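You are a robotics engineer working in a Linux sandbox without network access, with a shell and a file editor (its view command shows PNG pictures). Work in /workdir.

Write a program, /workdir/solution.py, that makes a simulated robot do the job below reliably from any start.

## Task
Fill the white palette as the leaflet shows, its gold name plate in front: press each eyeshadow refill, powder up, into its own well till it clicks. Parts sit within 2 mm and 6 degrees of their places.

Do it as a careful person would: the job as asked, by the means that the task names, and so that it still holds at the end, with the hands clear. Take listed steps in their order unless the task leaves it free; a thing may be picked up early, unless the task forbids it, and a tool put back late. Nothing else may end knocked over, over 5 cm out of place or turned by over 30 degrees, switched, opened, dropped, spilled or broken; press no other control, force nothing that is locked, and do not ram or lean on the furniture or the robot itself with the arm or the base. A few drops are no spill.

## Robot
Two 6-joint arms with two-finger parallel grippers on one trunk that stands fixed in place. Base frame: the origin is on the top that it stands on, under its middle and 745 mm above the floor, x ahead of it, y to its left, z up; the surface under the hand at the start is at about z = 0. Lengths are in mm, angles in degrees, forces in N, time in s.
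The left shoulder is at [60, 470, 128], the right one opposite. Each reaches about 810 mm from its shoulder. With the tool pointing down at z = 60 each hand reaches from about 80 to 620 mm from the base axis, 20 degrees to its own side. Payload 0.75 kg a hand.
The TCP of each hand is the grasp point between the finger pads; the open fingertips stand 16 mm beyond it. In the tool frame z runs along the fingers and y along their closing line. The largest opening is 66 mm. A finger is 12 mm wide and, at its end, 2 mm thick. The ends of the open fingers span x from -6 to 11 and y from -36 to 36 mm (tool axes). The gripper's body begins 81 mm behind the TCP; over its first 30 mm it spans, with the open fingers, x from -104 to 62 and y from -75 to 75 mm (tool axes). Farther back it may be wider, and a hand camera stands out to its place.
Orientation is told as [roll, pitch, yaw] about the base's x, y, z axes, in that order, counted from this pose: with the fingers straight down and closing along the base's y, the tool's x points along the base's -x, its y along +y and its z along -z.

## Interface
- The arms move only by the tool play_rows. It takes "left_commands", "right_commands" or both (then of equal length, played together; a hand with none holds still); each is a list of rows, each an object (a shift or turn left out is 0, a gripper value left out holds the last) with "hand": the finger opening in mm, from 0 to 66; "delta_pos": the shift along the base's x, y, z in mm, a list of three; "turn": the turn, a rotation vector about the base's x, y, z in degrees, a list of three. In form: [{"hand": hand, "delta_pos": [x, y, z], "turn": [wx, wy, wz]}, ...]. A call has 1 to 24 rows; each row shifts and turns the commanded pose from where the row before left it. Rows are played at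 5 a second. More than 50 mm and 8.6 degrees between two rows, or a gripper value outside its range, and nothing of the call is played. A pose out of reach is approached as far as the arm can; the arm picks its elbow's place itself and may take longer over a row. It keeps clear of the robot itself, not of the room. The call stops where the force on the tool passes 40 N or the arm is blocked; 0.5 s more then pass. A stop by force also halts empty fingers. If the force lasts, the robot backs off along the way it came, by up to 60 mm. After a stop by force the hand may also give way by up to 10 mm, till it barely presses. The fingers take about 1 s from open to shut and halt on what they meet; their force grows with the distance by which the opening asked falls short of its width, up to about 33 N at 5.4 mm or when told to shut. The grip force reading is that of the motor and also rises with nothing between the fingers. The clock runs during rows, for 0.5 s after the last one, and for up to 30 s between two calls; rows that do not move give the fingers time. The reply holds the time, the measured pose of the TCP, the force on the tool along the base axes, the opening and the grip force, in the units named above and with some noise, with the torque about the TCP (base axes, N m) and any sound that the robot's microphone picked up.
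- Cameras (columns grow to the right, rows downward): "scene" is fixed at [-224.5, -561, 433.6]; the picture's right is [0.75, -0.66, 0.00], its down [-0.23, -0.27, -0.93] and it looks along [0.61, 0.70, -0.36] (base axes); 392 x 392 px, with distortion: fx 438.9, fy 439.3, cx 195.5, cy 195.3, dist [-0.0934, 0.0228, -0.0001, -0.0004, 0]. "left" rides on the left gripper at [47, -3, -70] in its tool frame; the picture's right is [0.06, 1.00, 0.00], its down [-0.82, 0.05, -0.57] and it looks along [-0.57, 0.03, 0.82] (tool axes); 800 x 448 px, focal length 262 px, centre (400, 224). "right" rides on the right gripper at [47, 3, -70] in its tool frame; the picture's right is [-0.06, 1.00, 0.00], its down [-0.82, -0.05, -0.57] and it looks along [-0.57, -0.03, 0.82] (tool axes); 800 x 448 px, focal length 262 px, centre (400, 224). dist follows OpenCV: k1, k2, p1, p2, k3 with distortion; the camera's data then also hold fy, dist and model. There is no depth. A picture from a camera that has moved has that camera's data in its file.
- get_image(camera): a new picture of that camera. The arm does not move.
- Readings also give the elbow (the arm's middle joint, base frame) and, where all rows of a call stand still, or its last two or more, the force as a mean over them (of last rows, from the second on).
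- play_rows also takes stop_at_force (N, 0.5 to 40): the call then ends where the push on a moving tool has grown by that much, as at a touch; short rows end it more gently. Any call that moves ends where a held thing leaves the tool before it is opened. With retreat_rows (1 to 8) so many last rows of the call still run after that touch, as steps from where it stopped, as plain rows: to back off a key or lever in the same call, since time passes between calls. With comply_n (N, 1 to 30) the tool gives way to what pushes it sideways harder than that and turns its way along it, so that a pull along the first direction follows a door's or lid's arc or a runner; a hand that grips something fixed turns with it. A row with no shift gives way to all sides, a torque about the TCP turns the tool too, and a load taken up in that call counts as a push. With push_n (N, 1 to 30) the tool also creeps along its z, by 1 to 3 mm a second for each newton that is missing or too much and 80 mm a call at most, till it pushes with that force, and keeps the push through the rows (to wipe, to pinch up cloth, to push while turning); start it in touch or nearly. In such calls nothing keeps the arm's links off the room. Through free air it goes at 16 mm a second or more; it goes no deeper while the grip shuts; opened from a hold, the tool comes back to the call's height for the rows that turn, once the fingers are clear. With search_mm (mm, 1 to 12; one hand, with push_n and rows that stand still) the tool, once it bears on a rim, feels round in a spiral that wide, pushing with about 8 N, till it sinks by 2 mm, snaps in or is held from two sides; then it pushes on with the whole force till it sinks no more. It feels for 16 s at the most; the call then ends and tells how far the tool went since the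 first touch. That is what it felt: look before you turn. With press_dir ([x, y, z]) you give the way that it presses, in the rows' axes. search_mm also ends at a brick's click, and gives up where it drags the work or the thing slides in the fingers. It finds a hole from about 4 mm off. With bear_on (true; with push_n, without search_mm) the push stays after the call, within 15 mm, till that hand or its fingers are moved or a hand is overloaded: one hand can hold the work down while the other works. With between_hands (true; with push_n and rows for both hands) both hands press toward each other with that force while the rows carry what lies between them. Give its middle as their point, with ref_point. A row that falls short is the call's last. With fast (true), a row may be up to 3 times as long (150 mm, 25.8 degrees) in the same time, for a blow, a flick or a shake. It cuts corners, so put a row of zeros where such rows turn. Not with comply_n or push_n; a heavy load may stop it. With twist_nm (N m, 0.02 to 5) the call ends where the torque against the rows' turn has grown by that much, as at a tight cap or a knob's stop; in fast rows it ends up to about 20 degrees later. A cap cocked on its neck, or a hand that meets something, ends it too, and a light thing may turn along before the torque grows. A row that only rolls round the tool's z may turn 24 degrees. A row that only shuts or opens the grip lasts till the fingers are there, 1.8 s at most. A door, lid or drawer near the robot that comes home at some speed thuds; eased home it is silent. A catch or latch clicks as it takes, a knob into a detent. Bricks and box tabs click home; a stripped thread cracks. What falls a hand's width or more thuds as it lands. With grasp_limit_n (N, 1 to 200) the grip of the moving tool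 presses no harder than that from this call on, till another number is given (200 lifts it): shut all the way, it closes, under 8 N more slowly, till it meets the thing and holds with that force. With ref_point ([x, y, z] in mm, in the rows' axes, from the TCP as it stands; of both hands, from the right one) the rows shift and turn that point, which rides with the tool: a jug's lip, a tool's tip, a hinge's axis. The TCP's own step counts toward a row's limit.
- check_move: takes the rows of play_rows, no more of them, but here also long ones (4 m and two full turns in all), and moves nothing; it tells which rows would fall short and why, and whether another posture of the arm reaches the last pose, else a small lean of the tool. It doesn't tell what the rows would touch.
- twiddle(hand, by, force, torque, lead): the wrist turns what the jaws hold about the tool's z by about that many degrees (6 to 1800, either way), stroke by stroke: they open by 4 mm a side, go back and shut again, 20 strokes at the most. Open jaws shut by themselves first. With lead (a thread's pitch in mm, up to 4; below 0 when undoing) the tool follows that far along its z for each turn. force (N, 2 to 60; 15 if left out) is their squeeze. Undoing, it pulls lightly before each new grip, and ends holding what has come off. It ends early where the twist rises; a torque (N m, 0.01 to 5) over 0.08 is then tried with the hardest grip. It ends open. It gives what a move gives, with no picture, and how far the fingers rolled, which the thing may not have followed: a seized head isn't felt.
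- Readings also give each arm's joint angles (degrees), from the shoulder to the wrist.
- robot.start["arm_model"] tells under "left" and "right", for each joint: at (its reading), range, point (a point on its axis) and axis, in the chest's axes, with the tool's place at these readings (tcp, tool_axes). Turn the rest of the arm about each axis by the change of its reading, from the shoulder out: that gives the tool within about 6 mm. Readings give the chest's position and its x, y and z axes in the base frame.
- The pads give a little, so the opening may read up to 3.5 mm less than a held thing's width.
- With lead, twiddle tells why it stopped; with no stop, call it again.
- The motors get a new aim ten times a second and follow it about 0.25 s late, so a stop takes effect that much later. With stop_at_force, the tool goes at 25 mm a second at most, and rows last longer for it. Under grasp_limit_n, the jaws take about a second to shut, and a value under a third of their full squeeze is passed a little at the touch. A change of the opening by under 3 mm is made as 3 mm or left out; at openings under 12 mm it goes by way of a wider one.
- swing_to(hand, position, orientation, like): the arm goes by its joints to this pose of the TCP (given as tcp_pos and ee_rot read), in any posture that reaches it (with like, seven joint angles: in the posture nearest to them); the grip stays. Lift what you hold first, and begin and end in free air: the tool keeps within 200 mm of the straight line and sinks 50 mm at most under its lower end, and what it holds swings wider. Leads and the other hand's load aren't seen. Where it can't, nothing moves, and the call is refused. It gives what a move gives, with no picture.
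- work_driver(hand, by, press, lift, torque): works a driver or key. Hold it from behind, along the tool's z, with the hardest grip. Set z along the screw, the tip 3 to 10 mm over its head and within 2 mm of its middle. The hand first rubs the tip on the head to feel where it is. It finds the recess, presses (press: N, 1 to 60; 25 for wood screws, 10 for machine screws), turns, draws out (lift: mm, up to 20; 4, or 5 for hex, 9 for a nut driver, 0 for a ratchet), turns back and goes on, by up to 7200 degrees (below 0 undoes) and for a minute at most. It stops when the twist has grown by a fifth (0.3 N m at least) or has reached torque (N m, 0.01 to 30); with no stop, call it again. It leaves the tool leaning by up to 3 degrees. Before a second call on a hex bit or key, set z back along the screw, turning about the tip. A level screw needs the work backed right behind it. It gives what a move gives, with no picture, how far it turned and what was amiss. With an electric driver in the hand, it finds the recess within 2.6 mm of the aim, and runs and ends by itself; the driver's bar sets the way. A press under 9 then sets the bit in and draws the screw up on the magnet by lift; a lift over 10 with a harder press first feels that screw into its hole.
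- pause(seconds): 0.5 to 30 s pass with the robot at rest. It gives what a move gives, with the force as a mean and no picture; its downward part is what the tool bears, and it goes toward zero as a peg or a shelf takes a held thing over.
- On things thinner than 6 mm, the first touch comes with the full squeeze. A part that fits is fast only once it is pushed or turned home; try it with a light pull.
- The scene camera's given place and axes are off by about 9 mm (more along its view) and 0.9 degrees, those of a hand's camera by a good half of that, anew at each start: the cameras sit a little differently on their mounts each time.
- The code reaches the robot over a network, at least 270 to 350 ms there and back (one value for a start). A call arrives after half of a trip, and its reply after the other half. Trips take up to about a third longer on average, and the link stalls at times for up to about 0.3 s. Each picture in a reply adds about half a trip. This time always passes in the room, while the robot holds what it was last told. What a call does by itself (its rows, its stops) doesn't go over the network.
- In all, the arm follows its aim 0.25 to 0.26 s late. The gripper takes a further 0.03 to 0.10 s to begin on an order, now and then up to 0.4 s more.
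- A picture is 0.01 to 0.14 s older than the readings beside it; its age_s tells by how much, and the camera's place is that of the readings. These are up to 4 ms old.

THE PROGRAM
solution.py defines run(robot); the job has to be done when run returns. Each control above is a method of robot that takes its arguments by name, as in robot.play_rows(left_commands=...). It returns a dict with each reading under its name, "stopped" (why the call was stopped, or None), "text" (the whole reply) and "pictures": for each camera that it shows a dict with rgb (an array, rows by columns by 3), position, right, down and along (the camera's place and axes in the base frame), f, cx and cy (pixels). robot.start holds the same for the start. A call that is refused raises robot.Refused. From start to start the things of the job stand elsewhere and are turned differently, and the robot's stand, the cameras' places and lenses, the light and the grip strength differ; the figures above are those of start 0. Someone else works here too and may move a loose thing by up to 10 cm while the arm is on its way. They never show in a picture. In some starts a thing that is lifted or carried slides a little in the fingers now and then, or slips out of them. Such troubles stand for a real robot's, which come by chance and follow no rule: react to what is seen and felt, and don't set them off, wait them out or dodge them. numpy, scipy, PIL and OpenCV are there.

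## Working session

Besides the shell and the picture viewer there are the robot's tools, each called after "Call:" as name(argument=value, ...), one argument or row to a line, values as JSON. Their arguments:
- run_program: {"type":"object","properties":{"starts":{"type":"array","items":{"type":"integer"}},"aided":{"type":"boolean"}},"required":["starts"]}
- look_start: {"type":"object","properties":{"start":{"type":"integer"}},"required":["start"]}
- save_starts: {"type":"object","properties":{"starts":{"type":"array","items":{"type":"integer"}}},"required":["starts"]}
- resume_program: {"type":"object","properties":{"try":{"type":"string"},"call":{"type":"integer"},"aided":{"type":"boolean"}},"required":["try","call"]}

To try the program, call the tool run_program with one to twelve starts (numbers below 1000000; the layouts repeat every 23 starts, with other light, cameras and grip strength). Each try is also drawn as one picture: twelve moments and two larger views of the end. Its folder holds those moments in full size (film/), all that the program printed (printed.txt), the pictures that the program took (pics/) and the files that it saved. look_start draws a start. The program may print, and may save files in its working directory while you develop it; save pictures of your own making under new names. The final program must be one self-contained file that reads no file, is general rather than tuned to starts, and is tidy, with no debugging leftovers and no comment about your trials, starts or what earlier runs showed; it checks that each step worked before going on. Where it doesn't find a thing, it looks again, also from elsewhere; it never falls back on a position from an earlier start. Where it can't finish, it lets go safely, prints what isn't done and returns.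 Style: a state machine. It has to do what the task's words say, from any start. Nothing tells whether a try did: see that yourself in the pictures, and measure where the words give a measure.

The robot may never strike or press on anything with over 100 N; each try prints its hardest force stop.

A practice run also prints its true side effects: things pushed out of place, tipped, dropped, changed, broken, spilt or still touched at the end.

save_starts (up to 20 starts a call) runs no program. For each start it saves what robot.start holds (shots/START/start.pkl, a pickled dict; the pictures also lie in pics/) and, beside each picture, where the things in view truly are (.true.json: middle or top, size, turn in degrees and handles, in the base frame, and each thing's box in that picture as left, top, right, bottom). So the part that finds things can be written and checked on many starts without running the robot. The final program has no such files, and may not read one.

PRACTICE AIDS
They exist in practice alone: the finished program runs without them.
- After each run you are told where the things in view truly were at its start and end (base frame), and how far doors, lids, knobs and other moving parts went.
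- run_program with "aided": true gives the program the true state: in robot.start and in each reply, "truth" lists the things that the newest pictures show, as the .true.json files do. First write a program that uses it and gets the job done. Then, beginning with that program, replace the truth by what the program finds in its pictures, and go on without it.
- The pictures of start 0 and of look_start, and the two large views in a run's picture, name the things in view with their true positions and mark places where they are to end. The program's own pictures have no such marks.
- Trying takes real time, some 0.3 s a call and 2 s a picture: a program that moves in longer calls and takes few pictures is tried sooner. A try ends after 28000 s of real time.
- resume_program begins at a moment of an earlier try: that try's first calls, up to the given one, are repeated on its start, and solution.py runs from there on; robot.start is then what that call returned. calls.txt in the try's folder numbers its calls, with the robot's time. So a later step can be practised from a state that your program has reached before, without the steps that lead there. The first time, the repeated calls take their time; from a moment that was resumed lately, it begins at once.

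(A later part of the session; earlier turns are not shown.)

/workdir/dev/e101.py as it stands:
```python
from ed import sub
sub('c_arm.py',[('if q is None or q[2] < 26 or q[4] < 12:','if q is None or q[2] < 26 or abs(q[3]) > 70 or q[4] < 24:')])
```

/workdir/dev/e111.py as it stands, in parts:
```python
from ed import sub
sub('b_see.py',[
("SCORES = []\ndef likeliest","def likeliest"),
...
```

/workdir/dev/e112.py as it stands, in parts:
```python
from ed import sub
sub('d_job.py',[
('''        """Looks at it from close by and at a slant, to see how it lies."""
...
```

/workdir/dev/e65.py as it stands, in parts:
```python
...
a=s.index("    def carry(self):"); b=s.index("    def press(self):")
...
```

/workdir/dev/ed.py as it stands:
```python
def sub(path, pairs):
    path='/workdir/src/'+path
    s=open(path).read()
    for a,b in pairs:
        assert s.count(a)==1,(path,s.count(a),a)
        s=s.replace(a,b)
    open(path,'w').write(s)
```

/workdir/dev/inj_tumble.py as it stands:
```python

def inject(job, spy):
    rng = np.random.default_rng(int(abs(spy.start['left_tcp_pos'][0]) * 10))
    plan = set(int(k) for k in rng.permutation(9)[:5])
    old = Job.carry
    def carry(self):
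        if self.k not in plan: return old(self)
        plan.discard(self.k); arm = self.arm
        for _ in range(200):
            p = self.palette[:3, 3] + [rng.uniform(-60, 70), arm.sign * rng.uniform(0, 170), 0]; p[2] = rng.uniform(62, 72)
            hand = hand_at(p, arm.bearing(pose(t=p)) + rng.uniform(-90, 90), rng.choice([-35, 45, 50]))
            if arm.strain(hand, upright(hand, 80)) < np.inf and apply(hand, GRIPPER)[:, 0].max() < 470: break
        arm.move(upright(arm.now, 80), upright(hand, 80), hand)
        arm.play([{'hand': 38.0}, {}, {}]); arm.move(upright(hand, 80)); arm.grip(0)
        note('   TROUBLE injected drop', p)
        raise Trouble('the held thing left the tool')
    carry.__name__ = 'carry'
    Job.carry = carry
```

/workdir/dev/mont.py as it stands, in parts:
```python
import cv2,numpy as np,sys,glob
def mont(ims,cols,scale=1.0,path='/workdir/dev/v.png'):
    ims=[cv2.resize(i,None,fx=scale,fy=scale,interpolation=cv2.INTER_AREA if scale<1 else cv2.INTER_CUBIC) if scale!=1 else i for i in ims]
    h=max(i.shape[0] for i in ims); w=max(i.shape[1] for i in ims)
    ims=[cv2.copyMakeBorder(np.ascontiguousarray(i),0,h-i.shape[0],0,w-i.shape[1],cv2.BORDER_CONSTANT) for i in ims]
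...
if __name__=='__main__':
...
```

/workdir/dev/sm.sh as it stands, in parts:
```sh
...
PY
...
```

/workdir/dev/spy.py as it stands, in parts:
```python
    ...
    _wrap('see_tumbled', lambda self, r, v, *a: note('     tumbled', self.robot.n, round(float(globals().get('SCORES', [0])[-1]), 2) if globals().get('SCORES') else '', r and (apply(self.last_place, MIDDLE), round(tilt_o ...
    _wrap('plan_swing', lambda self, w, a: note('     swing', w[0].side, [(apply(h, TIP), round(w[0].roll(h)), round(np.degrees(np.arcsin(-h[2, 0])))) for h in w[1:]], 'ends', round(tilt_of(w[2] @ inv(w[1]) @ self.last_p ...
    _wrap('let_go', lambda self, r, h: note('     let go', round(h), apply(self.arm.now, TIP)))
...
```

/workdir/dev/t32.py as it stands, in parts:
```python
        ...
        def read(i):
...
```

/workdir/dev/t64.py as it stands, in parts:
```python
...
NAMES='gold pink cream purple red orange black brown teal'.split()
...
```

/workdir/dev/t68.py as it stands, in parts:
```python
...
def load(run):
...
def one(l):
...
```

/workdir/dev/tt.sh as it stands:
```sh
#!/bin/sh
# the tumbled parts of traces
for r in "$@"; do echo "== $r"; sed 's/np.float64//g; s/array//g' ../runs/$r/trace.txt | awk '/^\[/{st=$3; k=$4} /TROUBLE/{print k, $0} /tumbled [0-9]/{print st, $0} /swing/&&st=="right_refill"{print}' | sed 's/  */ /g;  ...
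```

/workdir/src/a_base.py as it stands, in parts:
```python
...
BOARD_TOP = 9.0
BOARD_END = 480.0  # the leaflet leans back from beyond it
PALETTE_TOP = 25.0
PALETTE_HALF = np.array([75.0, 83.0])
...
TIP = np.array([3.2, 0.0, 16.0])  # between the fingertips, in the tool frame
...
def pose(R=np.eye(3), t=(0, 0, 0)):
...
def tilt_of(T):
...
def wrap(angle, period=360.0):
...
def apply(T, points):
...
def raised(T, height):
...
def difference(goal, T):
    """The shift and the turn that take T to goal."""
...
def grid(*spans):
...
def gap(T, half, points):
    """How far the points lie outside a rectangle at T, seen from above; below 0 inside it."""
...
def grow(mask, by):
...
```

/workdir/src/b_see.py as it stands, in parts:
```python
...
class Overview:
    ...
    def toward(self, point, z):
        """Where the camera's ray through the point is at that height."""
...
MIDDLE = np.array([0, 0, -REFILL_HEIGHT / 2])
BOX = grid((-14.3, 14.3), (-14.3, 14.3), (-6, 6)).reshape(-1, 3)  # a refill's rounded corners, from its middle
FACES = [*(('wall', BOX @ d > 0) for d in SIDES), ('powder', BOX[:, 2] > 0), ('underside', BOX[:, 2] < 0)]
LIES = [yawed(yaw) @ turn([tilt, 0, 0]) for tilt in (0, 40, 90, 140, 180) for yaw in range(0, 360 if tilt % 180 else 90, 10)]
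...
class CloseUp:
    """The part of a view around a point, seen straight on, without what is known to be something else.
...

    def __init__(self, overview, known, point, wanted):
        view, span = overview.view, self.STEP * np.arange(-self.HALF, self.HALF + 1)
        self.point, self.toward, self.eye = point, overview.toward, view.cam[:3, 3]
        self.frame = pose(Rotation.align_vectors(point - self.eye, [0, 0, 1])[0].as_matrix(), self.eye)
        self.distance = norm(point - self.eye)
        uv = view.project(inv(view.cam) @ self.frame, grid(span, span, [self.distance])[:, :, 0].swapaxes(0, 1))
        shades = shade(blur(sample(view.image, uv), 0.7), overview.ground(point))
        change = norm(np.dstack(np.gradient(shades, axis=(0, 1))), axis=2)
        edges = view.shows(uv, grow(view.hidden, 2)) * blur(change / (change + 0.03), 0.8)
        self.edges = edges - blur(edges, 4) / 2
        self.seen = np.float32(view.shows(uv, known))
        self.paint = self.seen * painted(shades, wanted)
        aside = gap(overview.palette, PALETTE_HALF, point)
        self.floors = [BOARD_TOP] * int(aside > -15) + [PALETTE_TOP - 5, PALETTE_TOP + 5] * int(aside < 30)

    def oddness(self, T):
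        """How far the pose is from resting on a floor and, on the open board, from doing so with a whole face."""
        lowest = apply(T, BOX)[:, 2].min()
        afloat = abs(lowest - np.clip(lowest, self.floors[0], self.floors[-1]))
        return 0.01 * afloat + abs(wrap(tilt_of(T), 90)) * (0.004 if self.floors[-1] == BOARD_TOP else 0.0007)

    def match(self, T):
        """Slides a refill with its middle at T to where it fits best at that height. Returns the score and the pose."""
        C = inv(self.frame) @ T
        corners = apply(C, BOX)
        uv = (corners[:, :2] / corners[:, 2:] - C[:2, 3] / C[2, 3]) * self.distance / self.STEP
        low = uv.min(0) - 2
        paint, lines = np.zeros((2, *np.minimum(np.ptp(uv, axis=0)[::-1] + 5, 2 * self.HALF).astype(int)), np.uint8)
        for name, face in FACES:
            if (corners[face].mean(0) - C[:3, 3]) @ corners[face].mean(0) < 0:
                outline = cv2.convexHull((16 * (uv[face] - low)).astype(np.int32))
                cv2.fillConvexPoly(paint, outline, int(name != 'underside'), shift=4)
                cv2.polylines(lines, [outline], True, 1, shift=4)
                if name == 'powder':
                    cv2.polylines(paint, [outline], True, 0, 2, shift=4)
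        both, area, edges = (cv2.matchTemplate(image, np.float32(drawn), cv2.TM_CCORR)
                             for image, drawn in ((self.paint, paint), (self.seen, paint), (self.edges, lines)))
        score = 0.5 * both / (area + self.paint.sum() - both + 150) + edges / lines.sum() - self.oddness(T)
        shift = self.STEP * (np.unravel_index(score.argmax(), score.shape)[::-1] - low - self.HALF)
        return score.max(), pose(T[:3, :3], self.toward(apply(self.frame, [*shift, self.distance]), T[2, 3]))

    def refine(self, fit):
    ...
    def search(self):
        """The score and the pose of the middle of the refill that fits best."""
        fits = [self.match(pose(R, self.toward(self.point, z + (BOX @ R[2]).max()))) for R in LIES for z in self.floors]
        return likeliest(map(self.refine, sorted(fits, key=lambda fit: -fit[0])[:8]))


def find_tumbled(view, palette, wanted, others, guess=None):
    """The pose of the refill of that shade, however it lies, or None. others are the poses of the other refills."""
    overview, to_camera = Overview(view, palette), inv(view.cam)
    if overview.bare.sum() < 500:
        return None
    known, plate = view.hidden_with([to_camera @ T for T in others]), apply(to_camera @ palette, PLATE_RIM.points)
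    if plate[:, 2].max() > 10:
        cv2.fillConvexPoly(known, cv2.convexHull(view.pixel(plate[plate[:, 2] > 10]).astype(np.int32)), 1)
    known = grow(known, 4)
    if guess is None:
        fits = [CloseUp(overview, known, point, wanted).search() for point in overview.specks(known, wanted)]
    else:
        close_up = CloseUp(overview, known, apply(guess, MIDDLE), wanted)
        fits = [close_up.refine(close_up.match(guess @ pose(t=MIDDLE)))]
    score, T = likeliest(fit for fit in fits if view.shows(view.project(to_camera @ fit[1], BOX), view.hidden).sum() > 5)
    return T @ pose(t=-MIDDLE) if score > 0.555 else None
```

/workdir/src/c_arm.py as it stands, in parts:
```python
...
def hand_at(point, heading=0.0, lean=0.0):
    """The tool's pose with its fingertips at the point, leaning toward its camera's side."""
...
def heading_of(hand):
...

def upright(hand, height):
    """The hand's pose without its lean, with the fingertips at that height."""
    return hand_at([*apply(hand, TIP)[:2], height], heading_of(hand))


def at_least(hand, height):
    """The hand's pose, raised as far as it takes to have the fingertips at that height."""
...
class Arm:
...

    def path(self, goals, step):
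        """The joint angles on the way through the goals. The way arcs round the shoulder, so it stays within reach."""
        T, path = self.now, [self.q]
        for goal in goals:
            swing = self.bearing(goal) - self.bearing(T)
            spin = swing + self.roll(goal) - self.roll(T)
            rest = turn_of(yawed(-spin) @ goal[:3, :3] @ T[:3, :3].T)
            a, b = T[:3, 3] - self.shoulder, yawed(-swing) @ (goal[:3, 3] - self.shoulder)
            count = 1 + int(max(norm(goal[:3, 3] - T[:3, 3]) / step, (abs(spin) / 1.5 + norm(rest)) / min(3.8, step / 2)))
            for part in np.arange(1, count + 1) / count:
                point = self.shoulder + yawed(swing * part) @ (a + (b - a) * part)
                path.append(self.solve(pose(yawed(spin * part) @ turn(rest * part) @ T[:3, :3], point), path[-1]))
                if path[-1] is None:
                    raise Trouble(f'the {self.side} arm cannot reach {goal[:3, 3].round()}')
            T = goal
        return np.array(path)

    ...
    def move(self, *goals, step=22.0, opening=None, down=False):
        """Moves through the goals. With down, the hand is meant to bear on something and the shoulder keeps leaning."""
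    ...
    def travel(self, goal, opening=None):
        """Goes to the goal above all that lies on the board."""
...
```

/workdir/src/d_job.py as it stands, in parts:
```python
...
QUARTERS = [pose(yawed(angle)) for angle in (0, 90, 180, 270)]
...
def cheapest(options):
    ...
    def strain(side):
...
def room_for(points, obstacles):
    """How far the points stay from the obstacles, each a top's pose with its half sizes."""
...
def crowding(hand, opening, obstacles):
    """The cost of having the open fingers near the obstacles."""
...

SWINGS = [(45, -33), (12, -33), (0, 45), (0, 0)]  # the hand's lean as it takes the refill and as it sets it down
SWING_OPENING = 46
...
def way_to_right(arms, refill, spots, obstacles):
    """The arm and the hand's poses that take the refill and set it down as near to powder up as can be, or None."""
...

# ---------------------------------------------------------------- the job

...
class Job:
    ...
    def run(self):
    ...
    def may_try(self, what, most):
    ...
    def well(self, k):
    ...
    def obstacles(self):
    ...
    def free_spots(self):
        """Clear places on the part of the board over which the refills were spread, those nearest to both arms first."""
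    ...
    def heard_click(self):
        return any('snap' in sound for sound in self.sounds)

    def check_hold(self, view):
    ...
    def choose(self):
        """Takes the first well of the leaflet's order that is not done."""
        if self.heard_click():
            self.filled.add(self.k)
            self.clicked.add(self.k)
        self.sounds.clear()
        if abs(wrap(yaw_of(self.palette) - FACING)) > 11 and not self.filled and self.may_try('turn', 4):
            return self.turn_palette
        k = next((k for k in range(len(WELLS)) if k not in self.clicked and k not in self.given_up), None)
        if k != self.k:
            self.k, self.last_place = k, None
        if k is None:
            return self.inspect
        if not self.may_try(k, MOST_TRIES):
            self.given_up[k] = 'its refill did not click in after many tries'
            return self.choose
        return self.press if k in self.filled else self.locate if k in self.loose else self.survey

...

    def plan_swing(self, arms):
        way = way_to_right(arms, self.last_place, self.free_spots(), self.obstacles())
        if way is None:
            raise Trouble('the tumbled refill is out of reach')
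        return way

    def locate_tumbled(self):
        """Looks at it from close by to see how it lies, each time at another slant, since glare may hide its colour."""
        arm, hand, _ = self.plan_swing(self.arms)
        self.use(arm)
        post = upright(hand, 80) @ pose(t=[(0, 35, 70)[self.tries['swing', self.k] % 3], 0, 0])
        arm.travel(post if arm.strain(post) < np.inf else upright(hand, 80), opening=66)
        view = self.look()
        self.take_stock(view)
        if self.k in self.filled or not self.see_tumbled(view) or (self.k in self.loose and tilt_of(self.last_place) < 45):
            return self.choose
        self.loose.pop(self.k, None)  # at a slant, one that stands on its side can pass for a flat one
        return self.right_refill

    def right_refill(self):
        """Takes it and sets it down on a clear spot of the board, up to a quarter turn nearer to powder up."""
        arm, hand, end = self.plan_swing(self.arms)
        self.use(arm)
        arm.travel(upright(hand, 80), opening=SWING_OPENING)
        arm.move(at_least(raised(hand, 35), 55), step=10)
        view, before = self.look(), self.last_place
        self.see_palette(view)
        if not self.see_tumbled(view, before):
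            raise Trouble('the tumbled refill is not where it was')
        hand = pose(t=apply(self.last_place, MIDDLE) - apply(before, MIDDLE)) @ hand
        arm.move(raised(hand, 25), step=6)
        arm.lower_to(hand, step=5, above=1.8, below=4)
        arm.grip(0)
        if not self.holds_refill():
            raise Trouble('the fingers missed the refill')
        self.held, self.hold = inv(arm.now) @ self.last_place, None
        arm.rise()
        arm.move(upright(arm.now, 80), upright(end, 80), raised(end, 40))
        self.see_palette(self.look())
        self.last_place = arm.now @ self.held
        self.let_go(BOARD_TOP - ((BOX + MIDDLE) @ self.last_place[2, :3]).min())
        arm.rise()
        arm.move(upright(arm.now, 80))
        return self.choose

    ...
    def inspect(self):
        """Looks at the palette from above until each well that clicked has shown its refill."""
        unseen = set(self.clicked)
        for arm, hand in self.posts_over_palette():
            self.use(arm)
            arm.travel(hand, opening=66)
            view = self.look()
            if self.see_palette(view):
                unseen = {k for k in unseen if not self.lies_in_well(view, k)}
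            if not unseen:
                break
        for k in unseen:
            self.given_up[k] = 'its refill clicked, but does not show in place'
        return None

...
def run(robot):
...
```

```bash
cd /workdir/dev; cat > t69.py <<'EOF'
from t68 import *
import t64
from multiprocessing import Pool
Ls=[l for run in sorted(glob.glob('../runs/03[4-9]*/looks0.pkl')) for l in load(run.split('/')[2]) if 'tumbled' in l]
def sig(l):
    t=l['truth'][NAMES[l['k']]+' eyeshadow refill']; return (l['run'],l['k'],l['state'],tuple(np.round(np.array(t['centre'])/25)),round(t['tilt']/30))
seen={}
Ls=[l for l in Ls if l['truth'][NAMES[l['k']]+' eyeshadow refill']['centre'][0]>120 and seen.setdefault(sig(l),l) is l and not (l['run']=='036_start629' and l['k']==7)]
Ls+=[{**l,'guess':(),'state':'survey'} for c in pickle.load(open('tum1.pkl','rb')) for l in c if l['levelled']]
def job(a):
    if 'P' in globals(): P[:]=a[0]
    r=one(a[1]); r['st']=r['l']['state']; r['tag']=(r['l'].get('run'),r['l']['n']); r['onpal']=bool(gap(r['l']['palette'],PALETTE_HALF,np.array(r['tr']['centre']))<10); del r['l']; return r
base=list(globals().get('P',[]))
for ch in eval(sys.argv[1]):
    q=list(base)
    for i,x in ch.items(): q[i]=x
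    with Pool(2) as p: R=p.map(job,[(q,l) for l in Ls],chunksize=2)
    out=str(ch)
    for name,rr in (('far',[r for r in R if r['st']=='survey']),('near board',[r for r in R if r['st']!='survey' and not r['onpal']]),('near pal',[r for r in R if r['st']!='survey' and r['onpal']])):
        ok=[r for r in rr if r['T'] is not None and norm(r['err'][:2])<30]
        fp=[round(float(r['s']),2) for r in rr if r['T'] is not None and norm(r['err'][:2])>=30]
        E=np.array([np.r_[r['err'],r['dt']] for r in ok])
        out+=f"\n   {name} {len(ok)}/{len(rr)} fp {fp} zmean {E[:,2].mean():.1f} rms {np.sqrt((E**2).mean(0)).round(1)} gross {np.sum((abs(E[:,2])>6)|(abs(E[:,3])>25))} low {np.sort([r['s'] for r in ok])[:5].round(2)}"
    print(out,flush=True)
    pickle.dump(R,open('R69.pkl','wb'))
EOF
time python3 t69.py "[{}]"; cp R69.pkl R69_old.pkl
cat > e113.py <<'EOF'
from ed import sub
sub('b_see.py',[
("FACES = [","SKIN = grid((-14, 0, 14), (-14, 0, 14), (-6.5, 6.5)).reshape(-1, 3)\nFACES = ["),
("def __init__(self, overview, known, point, wanted):","def __init__(self, overview, known, point, wanted, props):"),
('''        aside = gap(overview.palette, PALETTE_HALF, point)
        self.floors = [BOARD_TOP] * int(aside > -15) + [PALETTE_TOP - 5, PALETTE_TOP + 5] * int(aside < 30)
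''','''        self.props = [(T, half) for T, half in props if gap(T, half, point) < 30]  # what it may rest on

    def floor(self, points, margin):
        tops = [np.where(gap(T, half, points) < margin, T[2, 3], BOARD_TOP) for T, half in self.props]
        return np.max(tops, 0, initial=BOARD_TOP)
'''),
('''        """How far the pose is from resting on a floor and, on the open board, from doing so with a whole face."""
        lowest = apply(T, BOX)[:, 2].min()
        afloat = abs(lowest - np.clip(lowest, self.floors[0], self.floors[-1]))
        return 0.01 * afloat + abs(wrap(tilt_of(T), 90)) * (0.004 if self.floors[-1] == BOARD_TOP else 0.0007)
''','''        """How far the pose is from resting on something and, on the open board, from doing so with a whole face."""
        points = apply(T, SKIN)
        sunk, afloat = (self.floor(points, -P[0]) - points[:, 2]).max(), (points[:, 2] - self.floor(points, P[0])).min() - P[3]
        return P[2] * max(0, sunk, afloat) + abs(wrap(tilt_of(T), 90)) * (0.0007 if self.props else 0.004)
'''),
("+ edges / lines.sum() - self.oddness(T)\n","+ edges / lines.sum()\n"),
("        return score.max(), pose(T[:3, :3], self.toward(apply(self.frame, [*shift, self.distance]), T[2, 3]))\n",
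 "        T = pose(T[:3, :3], self.toward(apply(self.frame, [*shift, self.distance]), T[2, 3]))\n        return score.max() - self.oddness(T), T\n"),
('''        fits = [self.match(pose(R, self.toward(self.point, z + (BOX @ R[2]).max()))) for R in LIES for z in self.floors]
''','''        floors = {BOARD_TOP, *(round(T[2, 3] / 5) * 5 for T, _ in self.props)}
        fits = [self.match(pose(R, self.toward(self.point, z + (BOX @ R[2]).max()))) for R in LIES for z in floors]
'''),
("    known = grow(known, 4)\n","    known, props = grow(known, 4), [(raised(palette, -P[1]), PALETTE_HALF)] + [(T, 15.0) for T in others]\n"),
("CloseUp(overview, known, point, wanted).search()","CloseUp(overview, known, point, wanted, props).search()"),
("apply(guess, MIDDLE), wanted)","apply(guess, MIDDLE), wanted, props)"),
("score > 0.555 else None\n","score > 0.555 else None\nP = [4, 3, 0.01, 0]\n"),
])
EOF
cp -r ../src ../src_036; PYTHONPATH=. python3 e113.py; time python3 t69.py "[{}]"
```

```text
{}
   far 102/149 fp [0.6, 0.66, 0.67] zmean -0.4 rms [ 4.5  3.6  3.8 21.5] gross 14 low [0.56 0.58 0.59 0.59 0.6 ]
   near board 69/72 fp [] zmean -0.2 rms [ 7.1  4.5  2.3 14.3] gross 7 low [0.58 0.6  0.6  0.62 0.63]
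   near pal 43/44 fp [] zmean -1.0 rms [1.9 2.4 3.  5.6] gross 1 low [0.62 0.62 0.63 0.63 0.67]
{}
   far 103/149 fp [0.6, 0.59, 0.66] zmean -0.4 rms [ 4.3  3.2  2.3 21.4] gross 4 low [0.56 0.56 0.58 0.58 0.59]
   near board 69/72 fp [] zmean -0.3 rms [ 6.9  4.4  2.6 10.8] gross 6 low [0.58 0.6  0.6  0.61 0.63]
   near pal 43/44 fp [] zmean -1.0 rms [1.9 2.5 2.2 6.8] gross 1 low [0.61 0.61 0.63 0.66 0.7 ]
real	1m52.478s
user	3m37.525s
sys	0m3.143s

real	2m12.167s
user	4m15.900s
sys	0m3.671s
```

```bash
cd /workdir/dev; python3 t69.py "[{2:0.02},{1:1.5,2:0.015}]"; python3 - <<'EOF'
import pickle,numpy as np
from numpy.linalg import norm
for r in pickle.load(open('R69.pkl','rb')):
    if r['st']!='survey' and (r['T'] is None or abs(r['err'][2])>5 or abs(r['dt'])>20): print(r['tag'],r['st'][:3],round(r['s'],2),None if r['T'] is None else (r['err'].round(),round(r['dt'])),r['tr']['centre'],r['tr']['tilt'])
EOF
```

```text
{2: 0.02}
   far 101/149 fp [0.6, 0.58, 0.66] zmean -0.5 rms [ 4.4  3.1  2.1 23.9] gross 5 low [0.56 0.58 0.58 0.59 0.59]
   near board 69/72 fp [] zmean -0.3 rms [ 6.9  4.5  1.1 10.7] gross 2 low [0.58 0.59 0.59 0.6  0.6 ]
   near pal 43/44 fp [] zmean -1.0 rms [1.9 2.5 2.1 7.2] gross 0 low [0.59 0.61 0.63 0.65 0.7 ]
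{1: 1.5, 2: 0.015}
   far 100/149 fp [0.6, 0.58, 0.68, 0.66] zmean 0.0 rms [ 4.4  2.9  1.9 21.2] gross 3 low [0.56 0.58 0.58 0.59 0.59]
   near board 69/72 fp [] zmean -0.2 rms [ 7.   4.4  1.3 10.7] gross 2 low [0.58 0.59 0.6  0.61 0.62]
   near pal 43/44 fp [] zmean -0.3 rms [2.  2.4 1.4 5.6] gross 0 low [0.61 0.61 0.63 0.66 0.69]
('034_start623', 53) rig 0.67 (array([-6., -1.,  5.]), -5) [430.0, -158.0, 16.0] 180
('034_start623', 73) rig 0.64 (array([14., -3., -4.]), 24) [280.0, 26.0, 24.0] 90
('035_start624', 205) loc 0.0 None [331.0, 170.0, 16.0] 180
('035_start625', 170) rig 0.8 (array([7., 3., 1.]), 65) [286.0, 121.0, 22.0] 31
('035_start625', 184) loc 0.0 None [234.0, 101.0, 24.0] 90
('036_start625', 182) rig 0.76 (array([8., 5., 1.]), 52) [289.0, 120.0, 22.0] 35
('036_start629', 141) loc 0.52 None [281.0, 169.0, 16.0] 180
('036_start629', 289) loc 0.0 None [327.0, 68.0, 38.0] 0
```

```bash
cd /workdir/dev; cat > e114.py <<'EOF'
from ed import sub
sub('b_see.py',[
('''        sunk, afloat = (self.floor(points, -P[0]) - points[:, 2]).max(), (points[:, 2] - self.floor(points, P[0])).min() - P[3]
        return P[2] * max''','''        sunk, afloat = (self.floor(points, -4) - points[:, 2]).max(), (points[:, 2] - self.floor(points, 4)).min()
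        return 0.015 * max'''),
("raised(palette, -P[1])","raised(palette, -1.5)"),
("P = [4, 3, 0.01, 0]\n",""),
])
sub('c_arm.py',[
('''def upright(hand, height):
    """The hand's pose without its lean, with the fingertips at that height."""
    return hand_at([*apply(hand, TIP)[:2], height], heading_of(hand))


''',''),
('''    def path(self, goals, step):
''','''    def over(self, hand):
        """The pose well above the hand's that has its heading and leans no more than it takes to reach there."""
        poses = [hand_at([*apply(hand, TIP)[:2], 80], heading_of(hand), lean) for lean in (0, 12, 24)]
        return next((T for T in poses if self.strain(T) < np.inf), poses[0])

    def path(self, goals, step):
'''),
])
s=open('../src/d_job.py').read()
a=s.index('SWINGS = [(45'); b=s.index("# ---------------------------------------------------------------- the job")
s=s[:a]+'''SWINGS = [(45, -33), (12, -33), (0, 45), (0, 0), (24, 24)]  # the hand's lean as it takes the refill and as it sets it down
SWING_OPENING = 46
GRIPPER = np.r_[grid((-104, 62), np.arange(-75, 76, 30), [-81]).reshape(-1, 3), [[66, -22, -56], [66, 22, -56]]]


def swing_cost(arm, hand, obstacles):
    gripper = apply(raised(hand, -10), GRIPPER)
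    if room_for(gripper, obstacles) < 15 or (gripper @ [1, 0, -0.5]).max() > BOARD_END or arm.strain(hand) == np.inf:
        return np.inf
    return arm.strain(hand, raised(hand, 45), arm.over(hand)) + crowding(hand, SWING_OPENING, obstacles)


def ways_to_right(arm, refill, spots, obstacles):
    """The hand's poses that take the refill and set it down again, each with a cost that favours powder up."""
    places = list(itertools.product([spot[:3, 3] + MIDDLE for spot in spots[::2]], range(0, 360, 30)))
    costs = {lean: np.array([swing_cost(arm, hand_at(*place, lean), obstacles) for place in places]) for lean in dict(SWINGS).values()}
    for first, last in SWINGS if places else []:
        end_costs = costs[last] + (first == last) * np.minimum(costs[45], 8)  # if only moved, it needs room to be swung next
        end = hand_at(*places[end_costs.argmin()], last)
        for x, y, z in ((refill @ Q)[:3, 1] for Q in QUARTERS):
            if abs(z) < 0.7:
                hand = hand_at(apply(refill, MIDDLE), np.degrees(np.arctan2(-x, y)), first)
                tilt = tilt_of(end @ inv(hand) @ refill)
                settled = 90 * np.searchsorted([60, 108], tilt)
                outcome = settled / 6 + abs(tilt - settled) / 15 + 10 * z ** 2
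                effort = swing_cost(arm, hand, obstacles) + end_costs.min() + norm(difference(hand, arm.now)) / 200
                yield outcome + effort, (arm, hand, end)


'''+s[b:]
s=s.replace("for lean in dict(SWINGS).values()}","for lean in leans}").replace("    costs = {lean: np.array","    leans = {last for _, last in SWINGS}\n    costs = {lean: np.array")
open('../src/d_job.py','w').write(s)
sub('d_job.py',[
('''    def plan_swing(self, arms):
        way = way_to_right(arms, self.last_place, self.free_spots(), self.obstacles())
        if way is None:
''','''    def plan_swing(self):
        ways = (ways_to_right(arm, self.last_place, self.free_spots(), self.obstacles()) for arm in self.arms)
        cost, way = cheapest(itertools.chain(*ways))
        if cost == np.inf:
'''),
("arm, hand, _ = self.plan_swing(self.arms)","arm, hand, _ = self.plan_swing()"),
("arm, hand, end = self.plan_swing(self.arms)","arm, hand, end = self.plan_swing()"),
("post = upright(hand, 80) @","post = arm.over(hand) @"),
("else upright(hand, 80), opening=66","else arm.over(hand), opening=66"),
("arm.travel(upright(hand, 80), opening=SWING_OPENING)","arm.travel(arm.over(hand), opening=SWING_OPENING)"),
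("arm.move(upright(arm.now, 80), upright(end, 80), raised(end, 40))","arm.move(arm.over(arm.now), arm.over(end), raised(end, 40))"),
("arm.move(upright(arm.now, 80))","arm.move(arm.over(arm.now))"),
('''        if self.heard_click():
            self.filled.add(self.k)
''','''        if self.heard_click() and self.last_place is not None and norm((self.last_place - self.well(self.k))[:2, 3]) < 15:
            self.filled.add(self.k)
'''),
('''        for k in unseen:
''','''        if unseen and self.may_try('redo', 1):
            self.clicked, self.filled = self.clicked - unseen, self.filled - unseen
            return self.choose
        for k in unseen:
'''),
])
EOF
PYTHONPATH=. python3 e114.py
sed -i "s/_wrap('plan_swing', lambda self, w, a:/_wrap('plan_swing', lambda self, w:/" spy.py
sed -i '1a def upright(hand, height): return hand_at([*apply(hand, TIP)[:2], height], heading_of(hand))' inj_tumble.py
cd ..; awk 'length>128{print FILENAME": "FNR": "length}' src/*.py; grep -n "upright" src/*.py; sed -n '/def choose/,/def turn_palette/p' src/d_job.py; sed -n '/def inspect/,/def posts_over/p' src/d_job.py
```

```text
    def choose(self):
        """Takes the first well of the leaflet's order that is not done."""
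        if self.heard_click() and self.last_place is not None and norm((self.last_place - self.well(self.k))[:2, 3]) < 15:
            self.filled.add(self.k)
            self.clicked.add(self.k)
        self.sounds.clear()
        if abs(wrap(yaw_of(self.palette) - FACING)) > 11 and not self.filled and self.may_try('turn', 4):
            return self.turn_palette
        k = next((k for k in range(len(WELLS)) if k not in self.clicked and k not in self.given_up), None)
        if k != self.k:
            self.k, self.last_place = k, None
        if k is None:
            return self.inspect
        if not self.may_try(k, MOST_TRIES):
            self.given_up[k] = 'its refill did not click in after many tries'
            return self.choose
        return self.press if k in self.filled else self.locate if k in self.loose else self.survey

    def turn_palette(self):
    def inspect(self):
        """Looks at the palette from above until each well that clicked has shown its refill."""
        unseen = set(self.clicked)
        for arm, hand in self.posts_over_palette():
            self.use(arm)
            arm.travel(hand, opening=66)
            view = self.look()
            if self.see_palette(view):
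                unseen = {k for k in unseen if not self.lies_in_well(view, k)}
            if not unseen:
                break
        if unseen and self.may_try('redo', 1):
            self.clicked, self.filled = self.clicked - unseen, self.filled - unseen
            return self.choose
        for k in unseen:
            self.given_up[k] = 'its refill clicked, but does not show in place'
        return None

    def posts_over_palette(self):
```

```bash
cd /workdir/dev; grep -rh "heard" ../runs/03[0-9]*/trace.txt | sed "s/.*\['heard/heard/" | sort | uniq -c; cat > e115.py <<'EOF'
from ed import sub
sub('d_job.py',[
(" and self.last_place is not None and norm((self.last_place - self.well(self.k))[:2, 3]) < 15:",":"),
('''        return any('snap' in sound for sound in self.sounds)
''','''        """A refill snaps into its well, and pops when it is pulled out again."""
        return sum(('snap' in sound) - ('pop' in sound) for sound in self.sounds) > 0
'''),
])
EOF
PYTHONPATH=. python3 e115.py; cd ..; sh dev/build.sh dev/spy.py dev/inj_tumble.py
```

```text
      1 heard: pop'] None
    209 heard: snap'] None
1732 solution.py
```

Call:
run_program(
  starts=[629,630,632,633,634,635],
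  aided=true,
)

```text
start 629: the program ran to its end; ended at 1259 s after 496 calls; force stops 0; side effects: none; picture: runs/037_start629/film.png
truly, at the start (base frame, mm): white refill palette middle [297.0, 60.0, 17.0], turned -90.0 degrees; cream eyeshadow refill middle [365.0, -165.0, 16.0], turned -90.0 degrees; pink eyeshadow refill middle [245.0, 215.0, 16.0], turned -90.0 degrees; gold eyeshadow refill middle [245.0, -95.0, 16.0], turned -90.0 degrees; orange eyeshadow refill middle [365.0, 285.0, 16.0], turned -90.0 degrees; red eyeshadow refill middle [365.0, 215.0, 16.0], turned -90.0 degrees; purple eyeshadow refill middle [245.0, -165.0, 16.0], turned -90.0 degrees; teal eyeshadow refill middle [245.0, 285.0, 16.0], turned -90.0 degrees; brown eyeshadow refill middle [368.0, -84.0, 16.0], turned 178.0 degrees; black eyeshadow refill middle [305.0, 250.0, 16.0], turned -90.0 degrees; grey work board middle [325.0, 60.0, 5.0], turned -90.0 degrees; palette leaflet middle [592.0, 60.0, 133.0], turned -90.0 degrees
truly, at the end (base frame, mm): white refill palette middle [309.0, 55.0, 17.0], turned -91.0 degrees; cream eyeshadow refill middle [364.0, 100.0, 25.0], turned 0.0 degrees; pink eyeshadow refill middle [363.0, 54.0, 25.0], turned -90.0 degrees; gold eyeshadow refill middle [362.0, 8.0, 25.0], turned -91.0 degrees; orange eyeshadow refill middle [318.0, 101.0, 25.0], turned -91.0 degrees; red eyeshadow refill middle [317.0, 55.0, 25.0], turned -180.0 degrees; purple eyeshadow refill middle [316.0, 9.0, 25.0], turned -92.0 degrees; teal eyeshadow refill middle [272.0, 101.0, 25.0], turned 179.0 degrees; brown eyeshadow refill middle [271.0, 55.0, 25.0], turned 88.0 degrees; black eyeshadow refill middle [270.0, 9.0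, 25.0], turned 89.0 degrees; grey work board middle [325.0, 60.0, 5.0], turned -90.0 degrees
carry: the held thing left the tool
carry: the held thing left the tool
carry: the held thing left the tool
carry: the held thing left the tool
carry: the held thing left the tool
All refills have clicked into their wells.
calls 496 t 1259 cpu 185

start 630: the program ran to its end; ended at 1011 s after 406 calls; force stops 0; side effects: none; picture: runs/037_start630/film.png
truly, at the start (base frame, mm): white refill palette middle [297.0, 10.0, 17.0], turned -90.0 degrees; cream eyeshadow refill middle [365.0, -215.0, 16.0], turned -90.0 degrees; pink eyeshadow refill middle [245.0, 165.0, 16.0], turned -90.0 degrees; gold eyeshadow refill middle [245.0, -145.0, 16.0], turned -90.0 degrees; orange eyeshadow refill middle [378.0, 218.0, 16.0], turned -82.0 degrees; red eyeshadow refill middle [365.0, 165.0, 16.0], turned -90.0 degrees; purple eyeshadow refill middle [245.0, -215.0, 16.0], turned -90.0 degrees; teal eyeshadow refill middle [245.0, 235.0, 16.0], turned -90.0 degrees; brown eyeshadow refill middle [361.0, -163.0, 16.0], turned 78.0 degrees; black eyeshadow refill middle [305.0, 200.0, 16.0], turned -90.0 degrees; grey work board middle [325.0, 10.0, 5.0], turned -90.0 degrees; palette leaflet middle [594.0, 21.0, 133.0], turned -90.0 degrees
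truly, at the end (base frame, mm): white refill palette middle [314.0, 11.0, 17.0], turned -91.0 degrees; cream eyeshadow refill middle [368.0, 56.0, 25.0], turned -180.0 degrees; pink eyeshadow refill middle [368.0, 10.0, 25.0], turned -91.0 degrees; gold eyeshadow refill middle [367.0, -36.0, 25.0], turned -90.0 degrees; orange eyeshadow refill middle [322.0, 57.0, 25.0], turned -90.0 degrees; red eyeshadow refill middle [322.0, 11.0, 25.0], turned 89.0 degrees; purple eyeshadow refill middle [321.0, -35.0, 25.0], turned -91.0 degrees; teal eyeshadow refill middle [276.0, 57.0, 25.0], turned -89.0 degrees; brown eyeshadow refill middle [276.0, 11.0, 25.0], turned 178.0 degrees; black eyeshadow refill middle [275.0, -35.0, 25.0], turned -90.0 degrees
carry: the right arm stopped: stopped in row 16 (right hand): the held thing left the tool; the commanded pose is now the measured one
carry: the held thing left the tool
carry: the held thing left the tool
carry: the held thing left the tool
right_refill: the tumbled refill is not where it was
right_refill: the tumbled refill is not where it was
carry: the held thing left the tool
All refills have clicked into their wells.
calls 406 t 1011 cpu 189

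start 632: the program ran to its end; ended at 1020 s after 449 calls; force stops 0; side effects: none; picture: runs/037_start632/film.png
truly, at the start (base frame, mm): white refill palette middle [297.0, 60.0, 17.0], turned -90.0 degrees; cream eyeshadow refill middle [365.0, -165.0, 16.0], turned -90.0 degrees; pink eyeshadow refill middle [245.0, 215.0, 16.0], turned -90.0 degrees; gold eyeshadow refill middle [245.0, -95.0, 16.0], turned -90.0 degrees; orange eyeshadow refill middle [365.0, 285.0, 16.0], turned -90.0 degrees; red eyeshadow refill middle [370.0, 221.0, 16.0], turned -171.0 degrees; purple eyeshadow refill middle [245.0, -165.0, 16.0], turned -90.0 degrees; teal eyeshadow refill middle [245.0, 285.0, 16.0], turned -90.0 degrees; brown eyeshadow refill middle [358.0, -113.0, 16.0], turned 38.0 degrees; black eyeshadow refill middle [306.0, 238.0, 16.0], turned 139.0 degrees; grey work board middle [325.0, 60.0, 5.0], turned -90.0 degrees; palette leaflet middle [592.0, 60.0, 133.0], turned -90.0 degrees
truly, at the end (base frame, mm): white refill palette middle [311.0, 47.0, 17.0], turned -90.0 degrees; cream eyeshadow refill middle [257.0, 149.0, 16.0], turned -8.0 degrees; pink eyeshadow refill middle [365.0, 47.0, 25.0], turned -89.0 degrees; gold eyeshadow refill middle [365.0, 1.0, 25.0], turned -91.0 degrees; orange eyeshadow refill middle [319.0, 93.0, 25.0], turned -179.0 degrees; red eyeshadow refill middle [319.0, 47.0, 25.0], turned -180.0 degrees; purple eyeshadow refill middle [319.0, 1.0, 25.0], turned 0.0 degrees; teal eyeshadow refill middle [273.0, 93.0, 25.0], turned -179.0 degrees; brown eyeshadow refill middle [273.0, 47.0, 25.0], turned 90.0 degrees; black eyeshadow refill middle [273.0, 1.0, 25.0], turned 91.0 degrees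; grey work board middle [325.0, 60.0, 5.0], turned -90.0 degrees
carry: the left arm cannot reach [247. -94.  96.]
carry: the held thing left the tool
right_refill: the fingers missed the refill
take_refill: the fingers missed the refill
take_refill: the fingers missed the refill
take_refill: the fingers missed the refill
take_refill: the fingers missed the refill
take_refill: the fingers missed the refill
take_refill: the fingers missed the refill
take_refill: the fingers missed the refill
take_refill: the fingers missed the refill
take_refill: the fingers missed the refill
take_refill: the fingers missed the refill
carry: the held thing left the tool
carry: the held thing left the tool
carry: the held thing left the tool
Not done: well 3, its refill did not click in after many tries.
calls 449 t 1020 cpu 150

start 633: the program ran to its end; ended at 4133 s after 1736 calls; force stops 0; side effects: none; picture: runs/037_start633/film.png
truly, at the start (base frame, mm): white refill palette middle [277.0, -56.0, 17.0], turned -2.0 degrees; cream eyeshadow refill middle [365.0, -265.0, 16.0], turned -90.0 degrees; pink eyeshadow refill middle [226.0, 105.0, 16.0], turned -173.0 degrees; gold eyeshadow refill middle [245.0, -195.0, 16.0], turned -90.0 degrees; orange eyeshadow refill middle [365.0, 185.0, 16.0], turned -90.0 degrees; red eyeshadow refill middle [365.0, 115.0, 16.0], turned -90.0 degrees; purple eyeshadow refill middle [245.0, -265.0, 16.0], turned -90.0 degrees; teal eyeshadow refill middle [245.0, 185.0, 16.0], turned -90.0 degrees; brown eyeshadow refill middle [346.0, -204.0, 16.0], turned -79.0 degrees; black eyeshadow refill middle [305.0, 150.0, 16.0], turned -90.0 degrees; grey work board middle [325.0, -40.0, 5.0], turned -90.0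 degrees; palette leaflet middle [592.0, -40.0, 133.0], turned -90.0 degrees
truly, at the end (base frame, mm): white refill palette middle [311.0, -24.0, 17.0], turned -90.0 degrees; cream eyeshadow refill middle [319.0, -24.0, 24.0], turned 0.0 degrees; pink eyeshadow refill middle [365.0, -24.0, 25.0], turned 180.0 degrees; gold eyeshadow refill middle [366.0, -70.0, 25.0], turned -180.0 degrees; orange eyeshadow refill middle [319.0, 22.0, 25.0], turned 1.0 degrees; red eyeshadow refill middle [213.0, 89.0, 15.0], turned -178.0 degrees; purple eyeshadow refill middle [319.0, -70.0, 26.0], turned -90.0 degrees; teal eyeshadow refill middle [273.0, 22.0, 25.0], turned -89.0 degrees; brown eyeshadow refill middle [273.0, -24.0, 25.0], turned 0.0 degrees; black eyeshadow refill middle [274.0, -70.0, 25.0], turned -1.0 degrees
carry: the held thing left the tool
carry: the right arm cannot reach [227. 106.  96.]
carry: the held thing left the tool
right_refill: the tumbled refill is not where it was
right_refill: the tumbled refill is not where it was
right_refill: the tumbled refill is not where it was
carry: the held thing left the tool
carry: the held thing left the tool
Not done: well 3, its refill was lost, or could not be turned powder up.
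Not done: well 5, its refill did not click in after many tries.
calls 1736 t 4133 cpu 805

start 634: the program ran to its end; ended at 1074 s after 424 calls; force stops 0; side effects: none; picture: runs/037_start634/film.png
truly, at the start (base frame, mm): white refill palette middle [297.0, -90.0, 17.0], turned -90.0 degrees; cream eyeshadow refill middle [365.0, -315.0, 16.0], turned -90.0 degrees; pink eyeshadow refill middle [245.0, 65.0, 16.0], turned -90.0 degrees; gold eyeshadow refill middle [237.0, -263.0, 16.0], turned 15.0 degrees; orange eyeshadow refill middle [365.0, 135.0, 16.0], turned -90.0 degrees; red eyeshadow refill middle [365.0, 65.0, 16.0], turned -90.0 degrees; purple eyeshadow refill middle [245.0, -315.0, 16.0], turned -90.0 degrees; teal eyeshadow refill middle [246.0, 147.0, 16.0], turned 102.0 degrees; brown eyeshadow refill middle [375.0, -271.0, 16.0], turned 82.0 degrees; black eyeshadow refill middle [305.0, 100.0, 16.0], turned -90.0 degrees; grey work board middle [325.0, -90.0, 5.0], turned -90.0 degrees; palette leaflet middle [592.0, -90.0, 133.0], turned -90.0 degrees
truly, at the end (base frame, mm): white refill palette middle [315.0, -73.0, 17.0], turned -88.0 degrees; cream eyeshadow refill middle [368.0, -25.0, 25.0], turned -89.0 degrees; pink eyeshadow refill middle [369.0, -71.0, 25.0], turned 1.0 degrees; gold eyeshadow refill middle [370.0, -117.0, 25.0], turned 91.0 degrees; orange eyeshadow refill middle [322.0, -27.0, 25.0], turned -180.0 degrees; red eyeshadow refill middle [323.0, -73.0, 25.0], turned -89.0 degrees; purple eyeshadow refill middle [324.0, -119.0, 25.0], turned 91.0 degrees; teal eyeshadow refill middle [276.0, -28.0, 25.0], turned 91.0 degrees; brown eyeshadow refill middle [277.0, -74.0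, 25.0], turned -179.0 degrees; black eyeshadow refill middle [278.0, -120.0, 25.0], turned -89.0 degrees; grey work board middle [325.0, -90.0, 5.0], turned -90.0 degrees
carry: the held thing left the tool
carry: the held thing left the tool
carry: the held thing left the tool
carry: the right arm cannot reach [311.  97.  96.]
carry: the held thing left the tool
All refills have clicked into their wells.
calls 424 t 1074 cpu 203

start 635: the program ran to its end; ended at 940 s after 415 calls; force stops 0; side effects: none; picture: runs/037_start635/film.png
truly, at the start (base frame, mm): white refill palette middle [297.0, 60.0, 17.0], turned -90.0 degrees; cream eyeshadow refill middle [365.0, -165.0, 16.0], turned -90.0 degrees; pink eyeshadow refill middle [253.0, 231.0, 16.0], turned 28.0 degrees; gold eyeshadow refill middle [245.0, -95.0, 16.0], turned -90.0 degrees; orange eyeshadow refill middle [365.0, 285.0, 16.0], turned -90.0 degrees; red eyeshadow refill middle [378.0, 224.0, 16.0], turned 54.0 degrees; purple eyeshadow refill middle [259.0, -175.0, 16.0], turned -157.0 degrees; teal eyeshadow refill middle [245.0, 285.0, 16.0], turned -90.0 degrees; brown eyeshadow refill middle [365.0, -95.0, 16.0], turned -90.0 degrees; black eyeshadow refill middle [305.0, 250.0, 16.0], turned -90.0 degrees; grey work board middle [325.0, 60.0, 5.0], turned -90.0 degrees; palette leaflet middle [596.0, 74.0, 133.0], turned -91.0 degrees
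truly, at the end (base frame, mm): white refill palette middle [313.0, 47.0, 17.0], turned -92.0 degrees; cream eyeshadow refill middle [369.0, 91.0, 25.0], turned -1.0 degrees; pink eyeshadow refill middle [367.0, 45.0, 25.0], turned -92.0 degrees; gold eyeshadow refill middle [365.0, -1.0, 25.0], turned -92.0 degrees; orange eyeshadow refill middle [323.0, 93.0, 25.0], turned 178.0 degrees; red eyeshadow refill middle [321.0, 47.0, 25.0], turned -3.0 degrees; purple eyeshadow refill middle [319.0, 1.0, 25.0], turned -2.0 degrees; teal eyeshadow refill middle [277.0, 95.0, 25.0], turned 178.0 degrees; brown eyeshadow refill middle [275.0, 49.0, 25.0], turned -94.0 degrees; black eyeshadow refill middle [273.0, 3.0, 25.0], turned -92.0 degrees; grey work board middle [325.0, 60.0, 5.0], turned -90.0 degrees
carry: the left arm cannot reach [249. -95.  96.]
carry: the held thing left the tool
carry: the held thing left the tool
carry: the held thing left the tool
carry: the held thing left the tool
All refills have clicked into their wells.
calls 415 t 940 cpu 134
```

```bash
cd /workdir/dev; sh sm.sh 037_start632 037_start633 | cut -c1-420 | grep -E "^(==|cream|red|purple)"; sh tt.sh 037_start632 | sed -n 3,10p;  sh tt.sh 037_start633 | grep -A22 "^cream" | head -24; grep "take_refill cream" -B3 ../runs/037_start632/trace.txt | sed 's/np.float64//g; s/array//g' | sed -n 6,14p | cut -c1-250
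```

```text
== 037_start632
cream[74]: loc (0,44r) nopal77 (0,44r) take/r SET_DOWN loc (0,44) nopal93 (0,44) take/l <TROUBLE injected drop [265.  146.7  62.5]> RECOVER SURVEY nolies LT nolies RIGHT <TROUBLE the fingers missed the refill> RECOVER SURVEY loc (0,44) take/l <TROUBLE the fingers missed the refill> RECOVER SURVEY loc (0,44) take/l <TROUBLE the fingers missed the refill> RECOVER SURVEY loc (0,44) take/l <TROUBLE the fingers missed the
purple[234]: loc (12,44) take/r <TROUBLE injected drop [340.8 -77.8  65.8]> RECOVER SURVEY loc (12,44) take/r carry lu ins press/r snap 
red[275]: loc (0,44) take/l carry lu ins press/l snap 
== 037_start633
cream[121]: loc (12,44) nopal123 (12,44) take/r <TROUBLE injected drop [280.1 -71.9  62.8]> RECOVER SURVEY nolies nolies nolies LT nolies SURVEY nolies nolies nolies LT nolies SURVEY press/r press/r press/r press/r SURVEY nolies LT nolies SURVEY nolies LT nolies SURVEY nolies LT nolies SURVEY LT nolies RIGHT <TROUBLE the tumbled refill is not where it was> RECOVER SURVEY nolies LT nolies SURVEY nolies LT nolies SURVE
purple[326]: loc (0,44) take/r carry lu ins press/r snap 
red[350]: loc (24,44) take/l carry lu ins pop carry lu ins NOHOLD carry SET_DOWN NOHOLD loc (0,44) nopal392 (0,44) take/r carry lu ins carry lu ins NOHOLD carry NOHOLD SET_DOWN nopal426 NOHOLD loc (0,44) nopal432 (0,44) take/r carry lu ins carry lu ins carry lu ins NOHOLD carry SET_DOWN NOHOLD loc (0,44) nopal480 (0,44) take/r carry lu ins carry lu ins NOHOLD carry NOHOLD SET_DOWN NOHOLD loc (0,44) nopal521 (0,44) ta
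 sv 112 0.74 ([244.6, 148.3, 31. ]), 8, 58) true ([246, 144, 25], -32, 33)
 LT 114 0.66 ([241.5, 150.7, 31.6]), 23, -115) true ([246, 144, 25], -32, 33)
 swing left [([241.5, 150.7, 31.6]), 35, 0), ([231.1, -54.8, 15.5]), 42, 0)] ends 23
 RR 117 0.73 ([242.7, 149.3, 31.6]), 16, -116) true ([246, 144, 25], -32, 33)
cream TROUBLE the fingers missed the refill
cream TROUBLE the fingers missed the refill
cream TROUBLE the fingers missed the refill
cream TROUBLE the fingers missed the refill
cream TROUBLE injected drop [280.1 -71.9 62.8]
 sv 138 0.54 False true ([278, -66, 32], -2, 0)
 sv 140 0.54 False true ([278, -66, 32], -2, 0)
 sv 143 0.64 ([279.2, -67.6, 31. ]), 4, 88) true ([278, -66, 32], -2, 0)
 LT 145 0.53 False true ([278, -66, 32], -2, 0)
 sv 147 0.55 False true ([278, -66, 32], -2, 0)
 sv 149 0.55 False true ([278, -66, 32], -2, 0)
 sv 152 0.62 ([276.7, -67.7, 31. ]), 4, 88) true ([278, -66, 32], -2, 0)
 LT 154 0.5 False true ([278, -66, 32], -2, 0)
 sv 176 0.53 False true ([278, -66, 32], -2, 0)
 sv 178 0.53 False true ([278, -66, 32], -2, 0)
 sv 181 0.66 ([279.8, -69.8, 31. ]), 3, 90) true ([278, -66, 32], -2, 0)
 LT 183 0.55 False true ([278, -66, 32], -2, 0)
 sv 185 0.59 ([279.2, -68.8, 31. ]), 4, 88) true ([278, -66, 32], -2, 0)
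 LT 187 0.52 False true ([278, -66, 32], -2, 0)
 sv 189 0.57 ([279.3, -68.7, 31. ]), 4, 88) true ([278, -66, 32], -2, 0)
 LT 191 0.5 False true ([278, -66, 32], -2, 0)
 sv 193 0.57 ([279.5, -69.2, 31. ]), 4, 90) true ([278, -66, 32], -2, 0)
 LT 195 0.58 ([279.1, -68.4, 31. ]), 4, -2) true ([278, -66, 32], -2, 0)
 swing right [([279.1, -68.4, 31. ]), 26, 0), ([213.4, 55.8, 15.5]), -44, 0)] ends 4
 RR 198 0.55 False true ([278, -66, 32], -2, 0)
cream TROUBLE the tumbled refill is not where it was
 sv 200 0.56 ([279.4, -69.2, 31. ]), 4, 0) true ([278, -66, 32], -2, 0)
 LT 202 0.54 False true ([278, -66, 32], -2, 0)
     pal 93 False true ([301.0, 56.0, 17.0], -91.0)
     stock {'brown': (357, -112), 'purple': (248, -159), 'black': (304, 242), 'orange': (364, 291), 'red': (369, 227), 'teal': (241, 289), 'cream': (235, -48)} true ([234.0, -56.0, 16.0], -1.0, 0)
     plan ('left', -91, 0, 44, '')
[93 220s] take_refill cream left
--
     pal 126 (([302.3,  60.1]), (-89.1), ([ 0.4, -3.1]), (-0.6)) true ([302.0, 55.0, 17.0], -91.0)
     stock {'brown': (357, -112), 'purple': (248, -159), 'black': (304, 242), 'orange': (364, 291), 'red': (368, 229), 'teal': (241, 289), 'cream': (249, 153)} true ([252.0, 149.0, 16.0], -10.0, 0)
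     plan ('left', -98, 0, 44, '')
[126 310s] take_refill cream left
```

```bash
cd /workdir/dev; cat > t70.py <<'EOF'
from t68 import *
import sys
ims=[]
for a in sys.argv[1:]:
    run,ns=a.split(':'); ns=[int(n) for n in ns.split(',')]
    for l in load(run):
        if l['n'] in ns:
            im=cv2.imread(l['file']); cv2.putText(im,f"{run[-3:]} {l['n']} {l['state']}",(5,20),0,0.7,(0,255,255),2); ims.append(im)
mont(ims,2,0.8)
EOF
sed 's/np.float64//g; s/array//g' ../runs/037_start633/trace.txt | awk '/press cream/{f=1} f{print; n++} n>16{exit}' | cut -c1-150;  sed 's/np.float64//g; s/array//g' ../runs/037_start633/trace.txt | grep -E "lies cream" | awk '{print $4,$5,$6,$7,$8}' | uniq -c; python3 t70.py 037_start632:114,128 037_start633:138,145,156,158; python3 - <<'EOF'
import pickle
R=pickle.load(open('/workdir/runs/037_start632/replies.pkl','rb'))
for i in range(126,134): print(i+1,R[i][0],R[i][2].get('left_tcp_pos'),R[i][2].get('left_opening'))
EOF
```

```text
[156 430s] press cream right
     pal 158 (([281. , -58.8]), (-88.5), ([ 0.3, -1.1]), (-1.2)) true ([280.0, -56.0, 17.0], -89.0)
     lies cream True ([278.0, -66.0, 32.0], -2.0, 0)
[161 442s] press cream right
     pal 163 (([280.9, -58.6]), (-88.5), ([ 0.3, -1. ]), (-1.4)) true ([280.0, -56.0, 17.0], -89.0)
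     lies cream True ([278.0, -66.0, 32.0], -2.0, 0)
[166 451s] press cream right
     pal 168 (([280.7, -58.6]), (-88.5), ([ 0.2, -1. ]), (-1.3)) true ([280.0, -56.0, 17.0], -89.0)
     lies cream True ([278.0, -66.0, 32.0], -2.0, 0)
[171 461s] press cream right
     pal 173 (([280.9, -58.5]), (-88.5), ([ 0.2, -1. ]), (-1.4)) true ([280.0, -56.0, 17.0], -89.0)
     lies cream True ([278.0, -66.0, 32.0], -2.0, 0)
[173 463s] survey cream right
     pal 176 (([280.3, -59.1]), (-88.5), ([ 0.1, -0.8]), (-1.9)) true ([280.0, -56.0, 17.0], -89.0)
     lies cream True ([278.0, -66.0, 32.0], -2.0, 0)
     stock {'brown': (349, -205), 'purple': (248, -268), 'black': (303, 152), 'teal': (240, 188), 'red': (363, 115), 'orange': (363, 185)} true ([278.
     tumbled 176 0.53 False true ([278.0, -66.0, 32.0], -2.0, 0)
     65 ([278.0, -66.0, 32.0], -2.0, 0)
127 play_rows [248.3, 148.8, 66.4] 44.5
128 get_image None None
129 play_rows [251.9, 150.4, 54.4] 44.5
130 play_rows [252.0, 151.2, 41.1] 44.5
131 play_rows [251.4, 151.8, 39.7] 0.0
132 play_rows [251.4, 152.1, 39.4] 12.2
133 play_rows [250.8, 152.3, 76.4] 12.2
134 play_rows [249.6, 150.6, 118.2] 65.9
```

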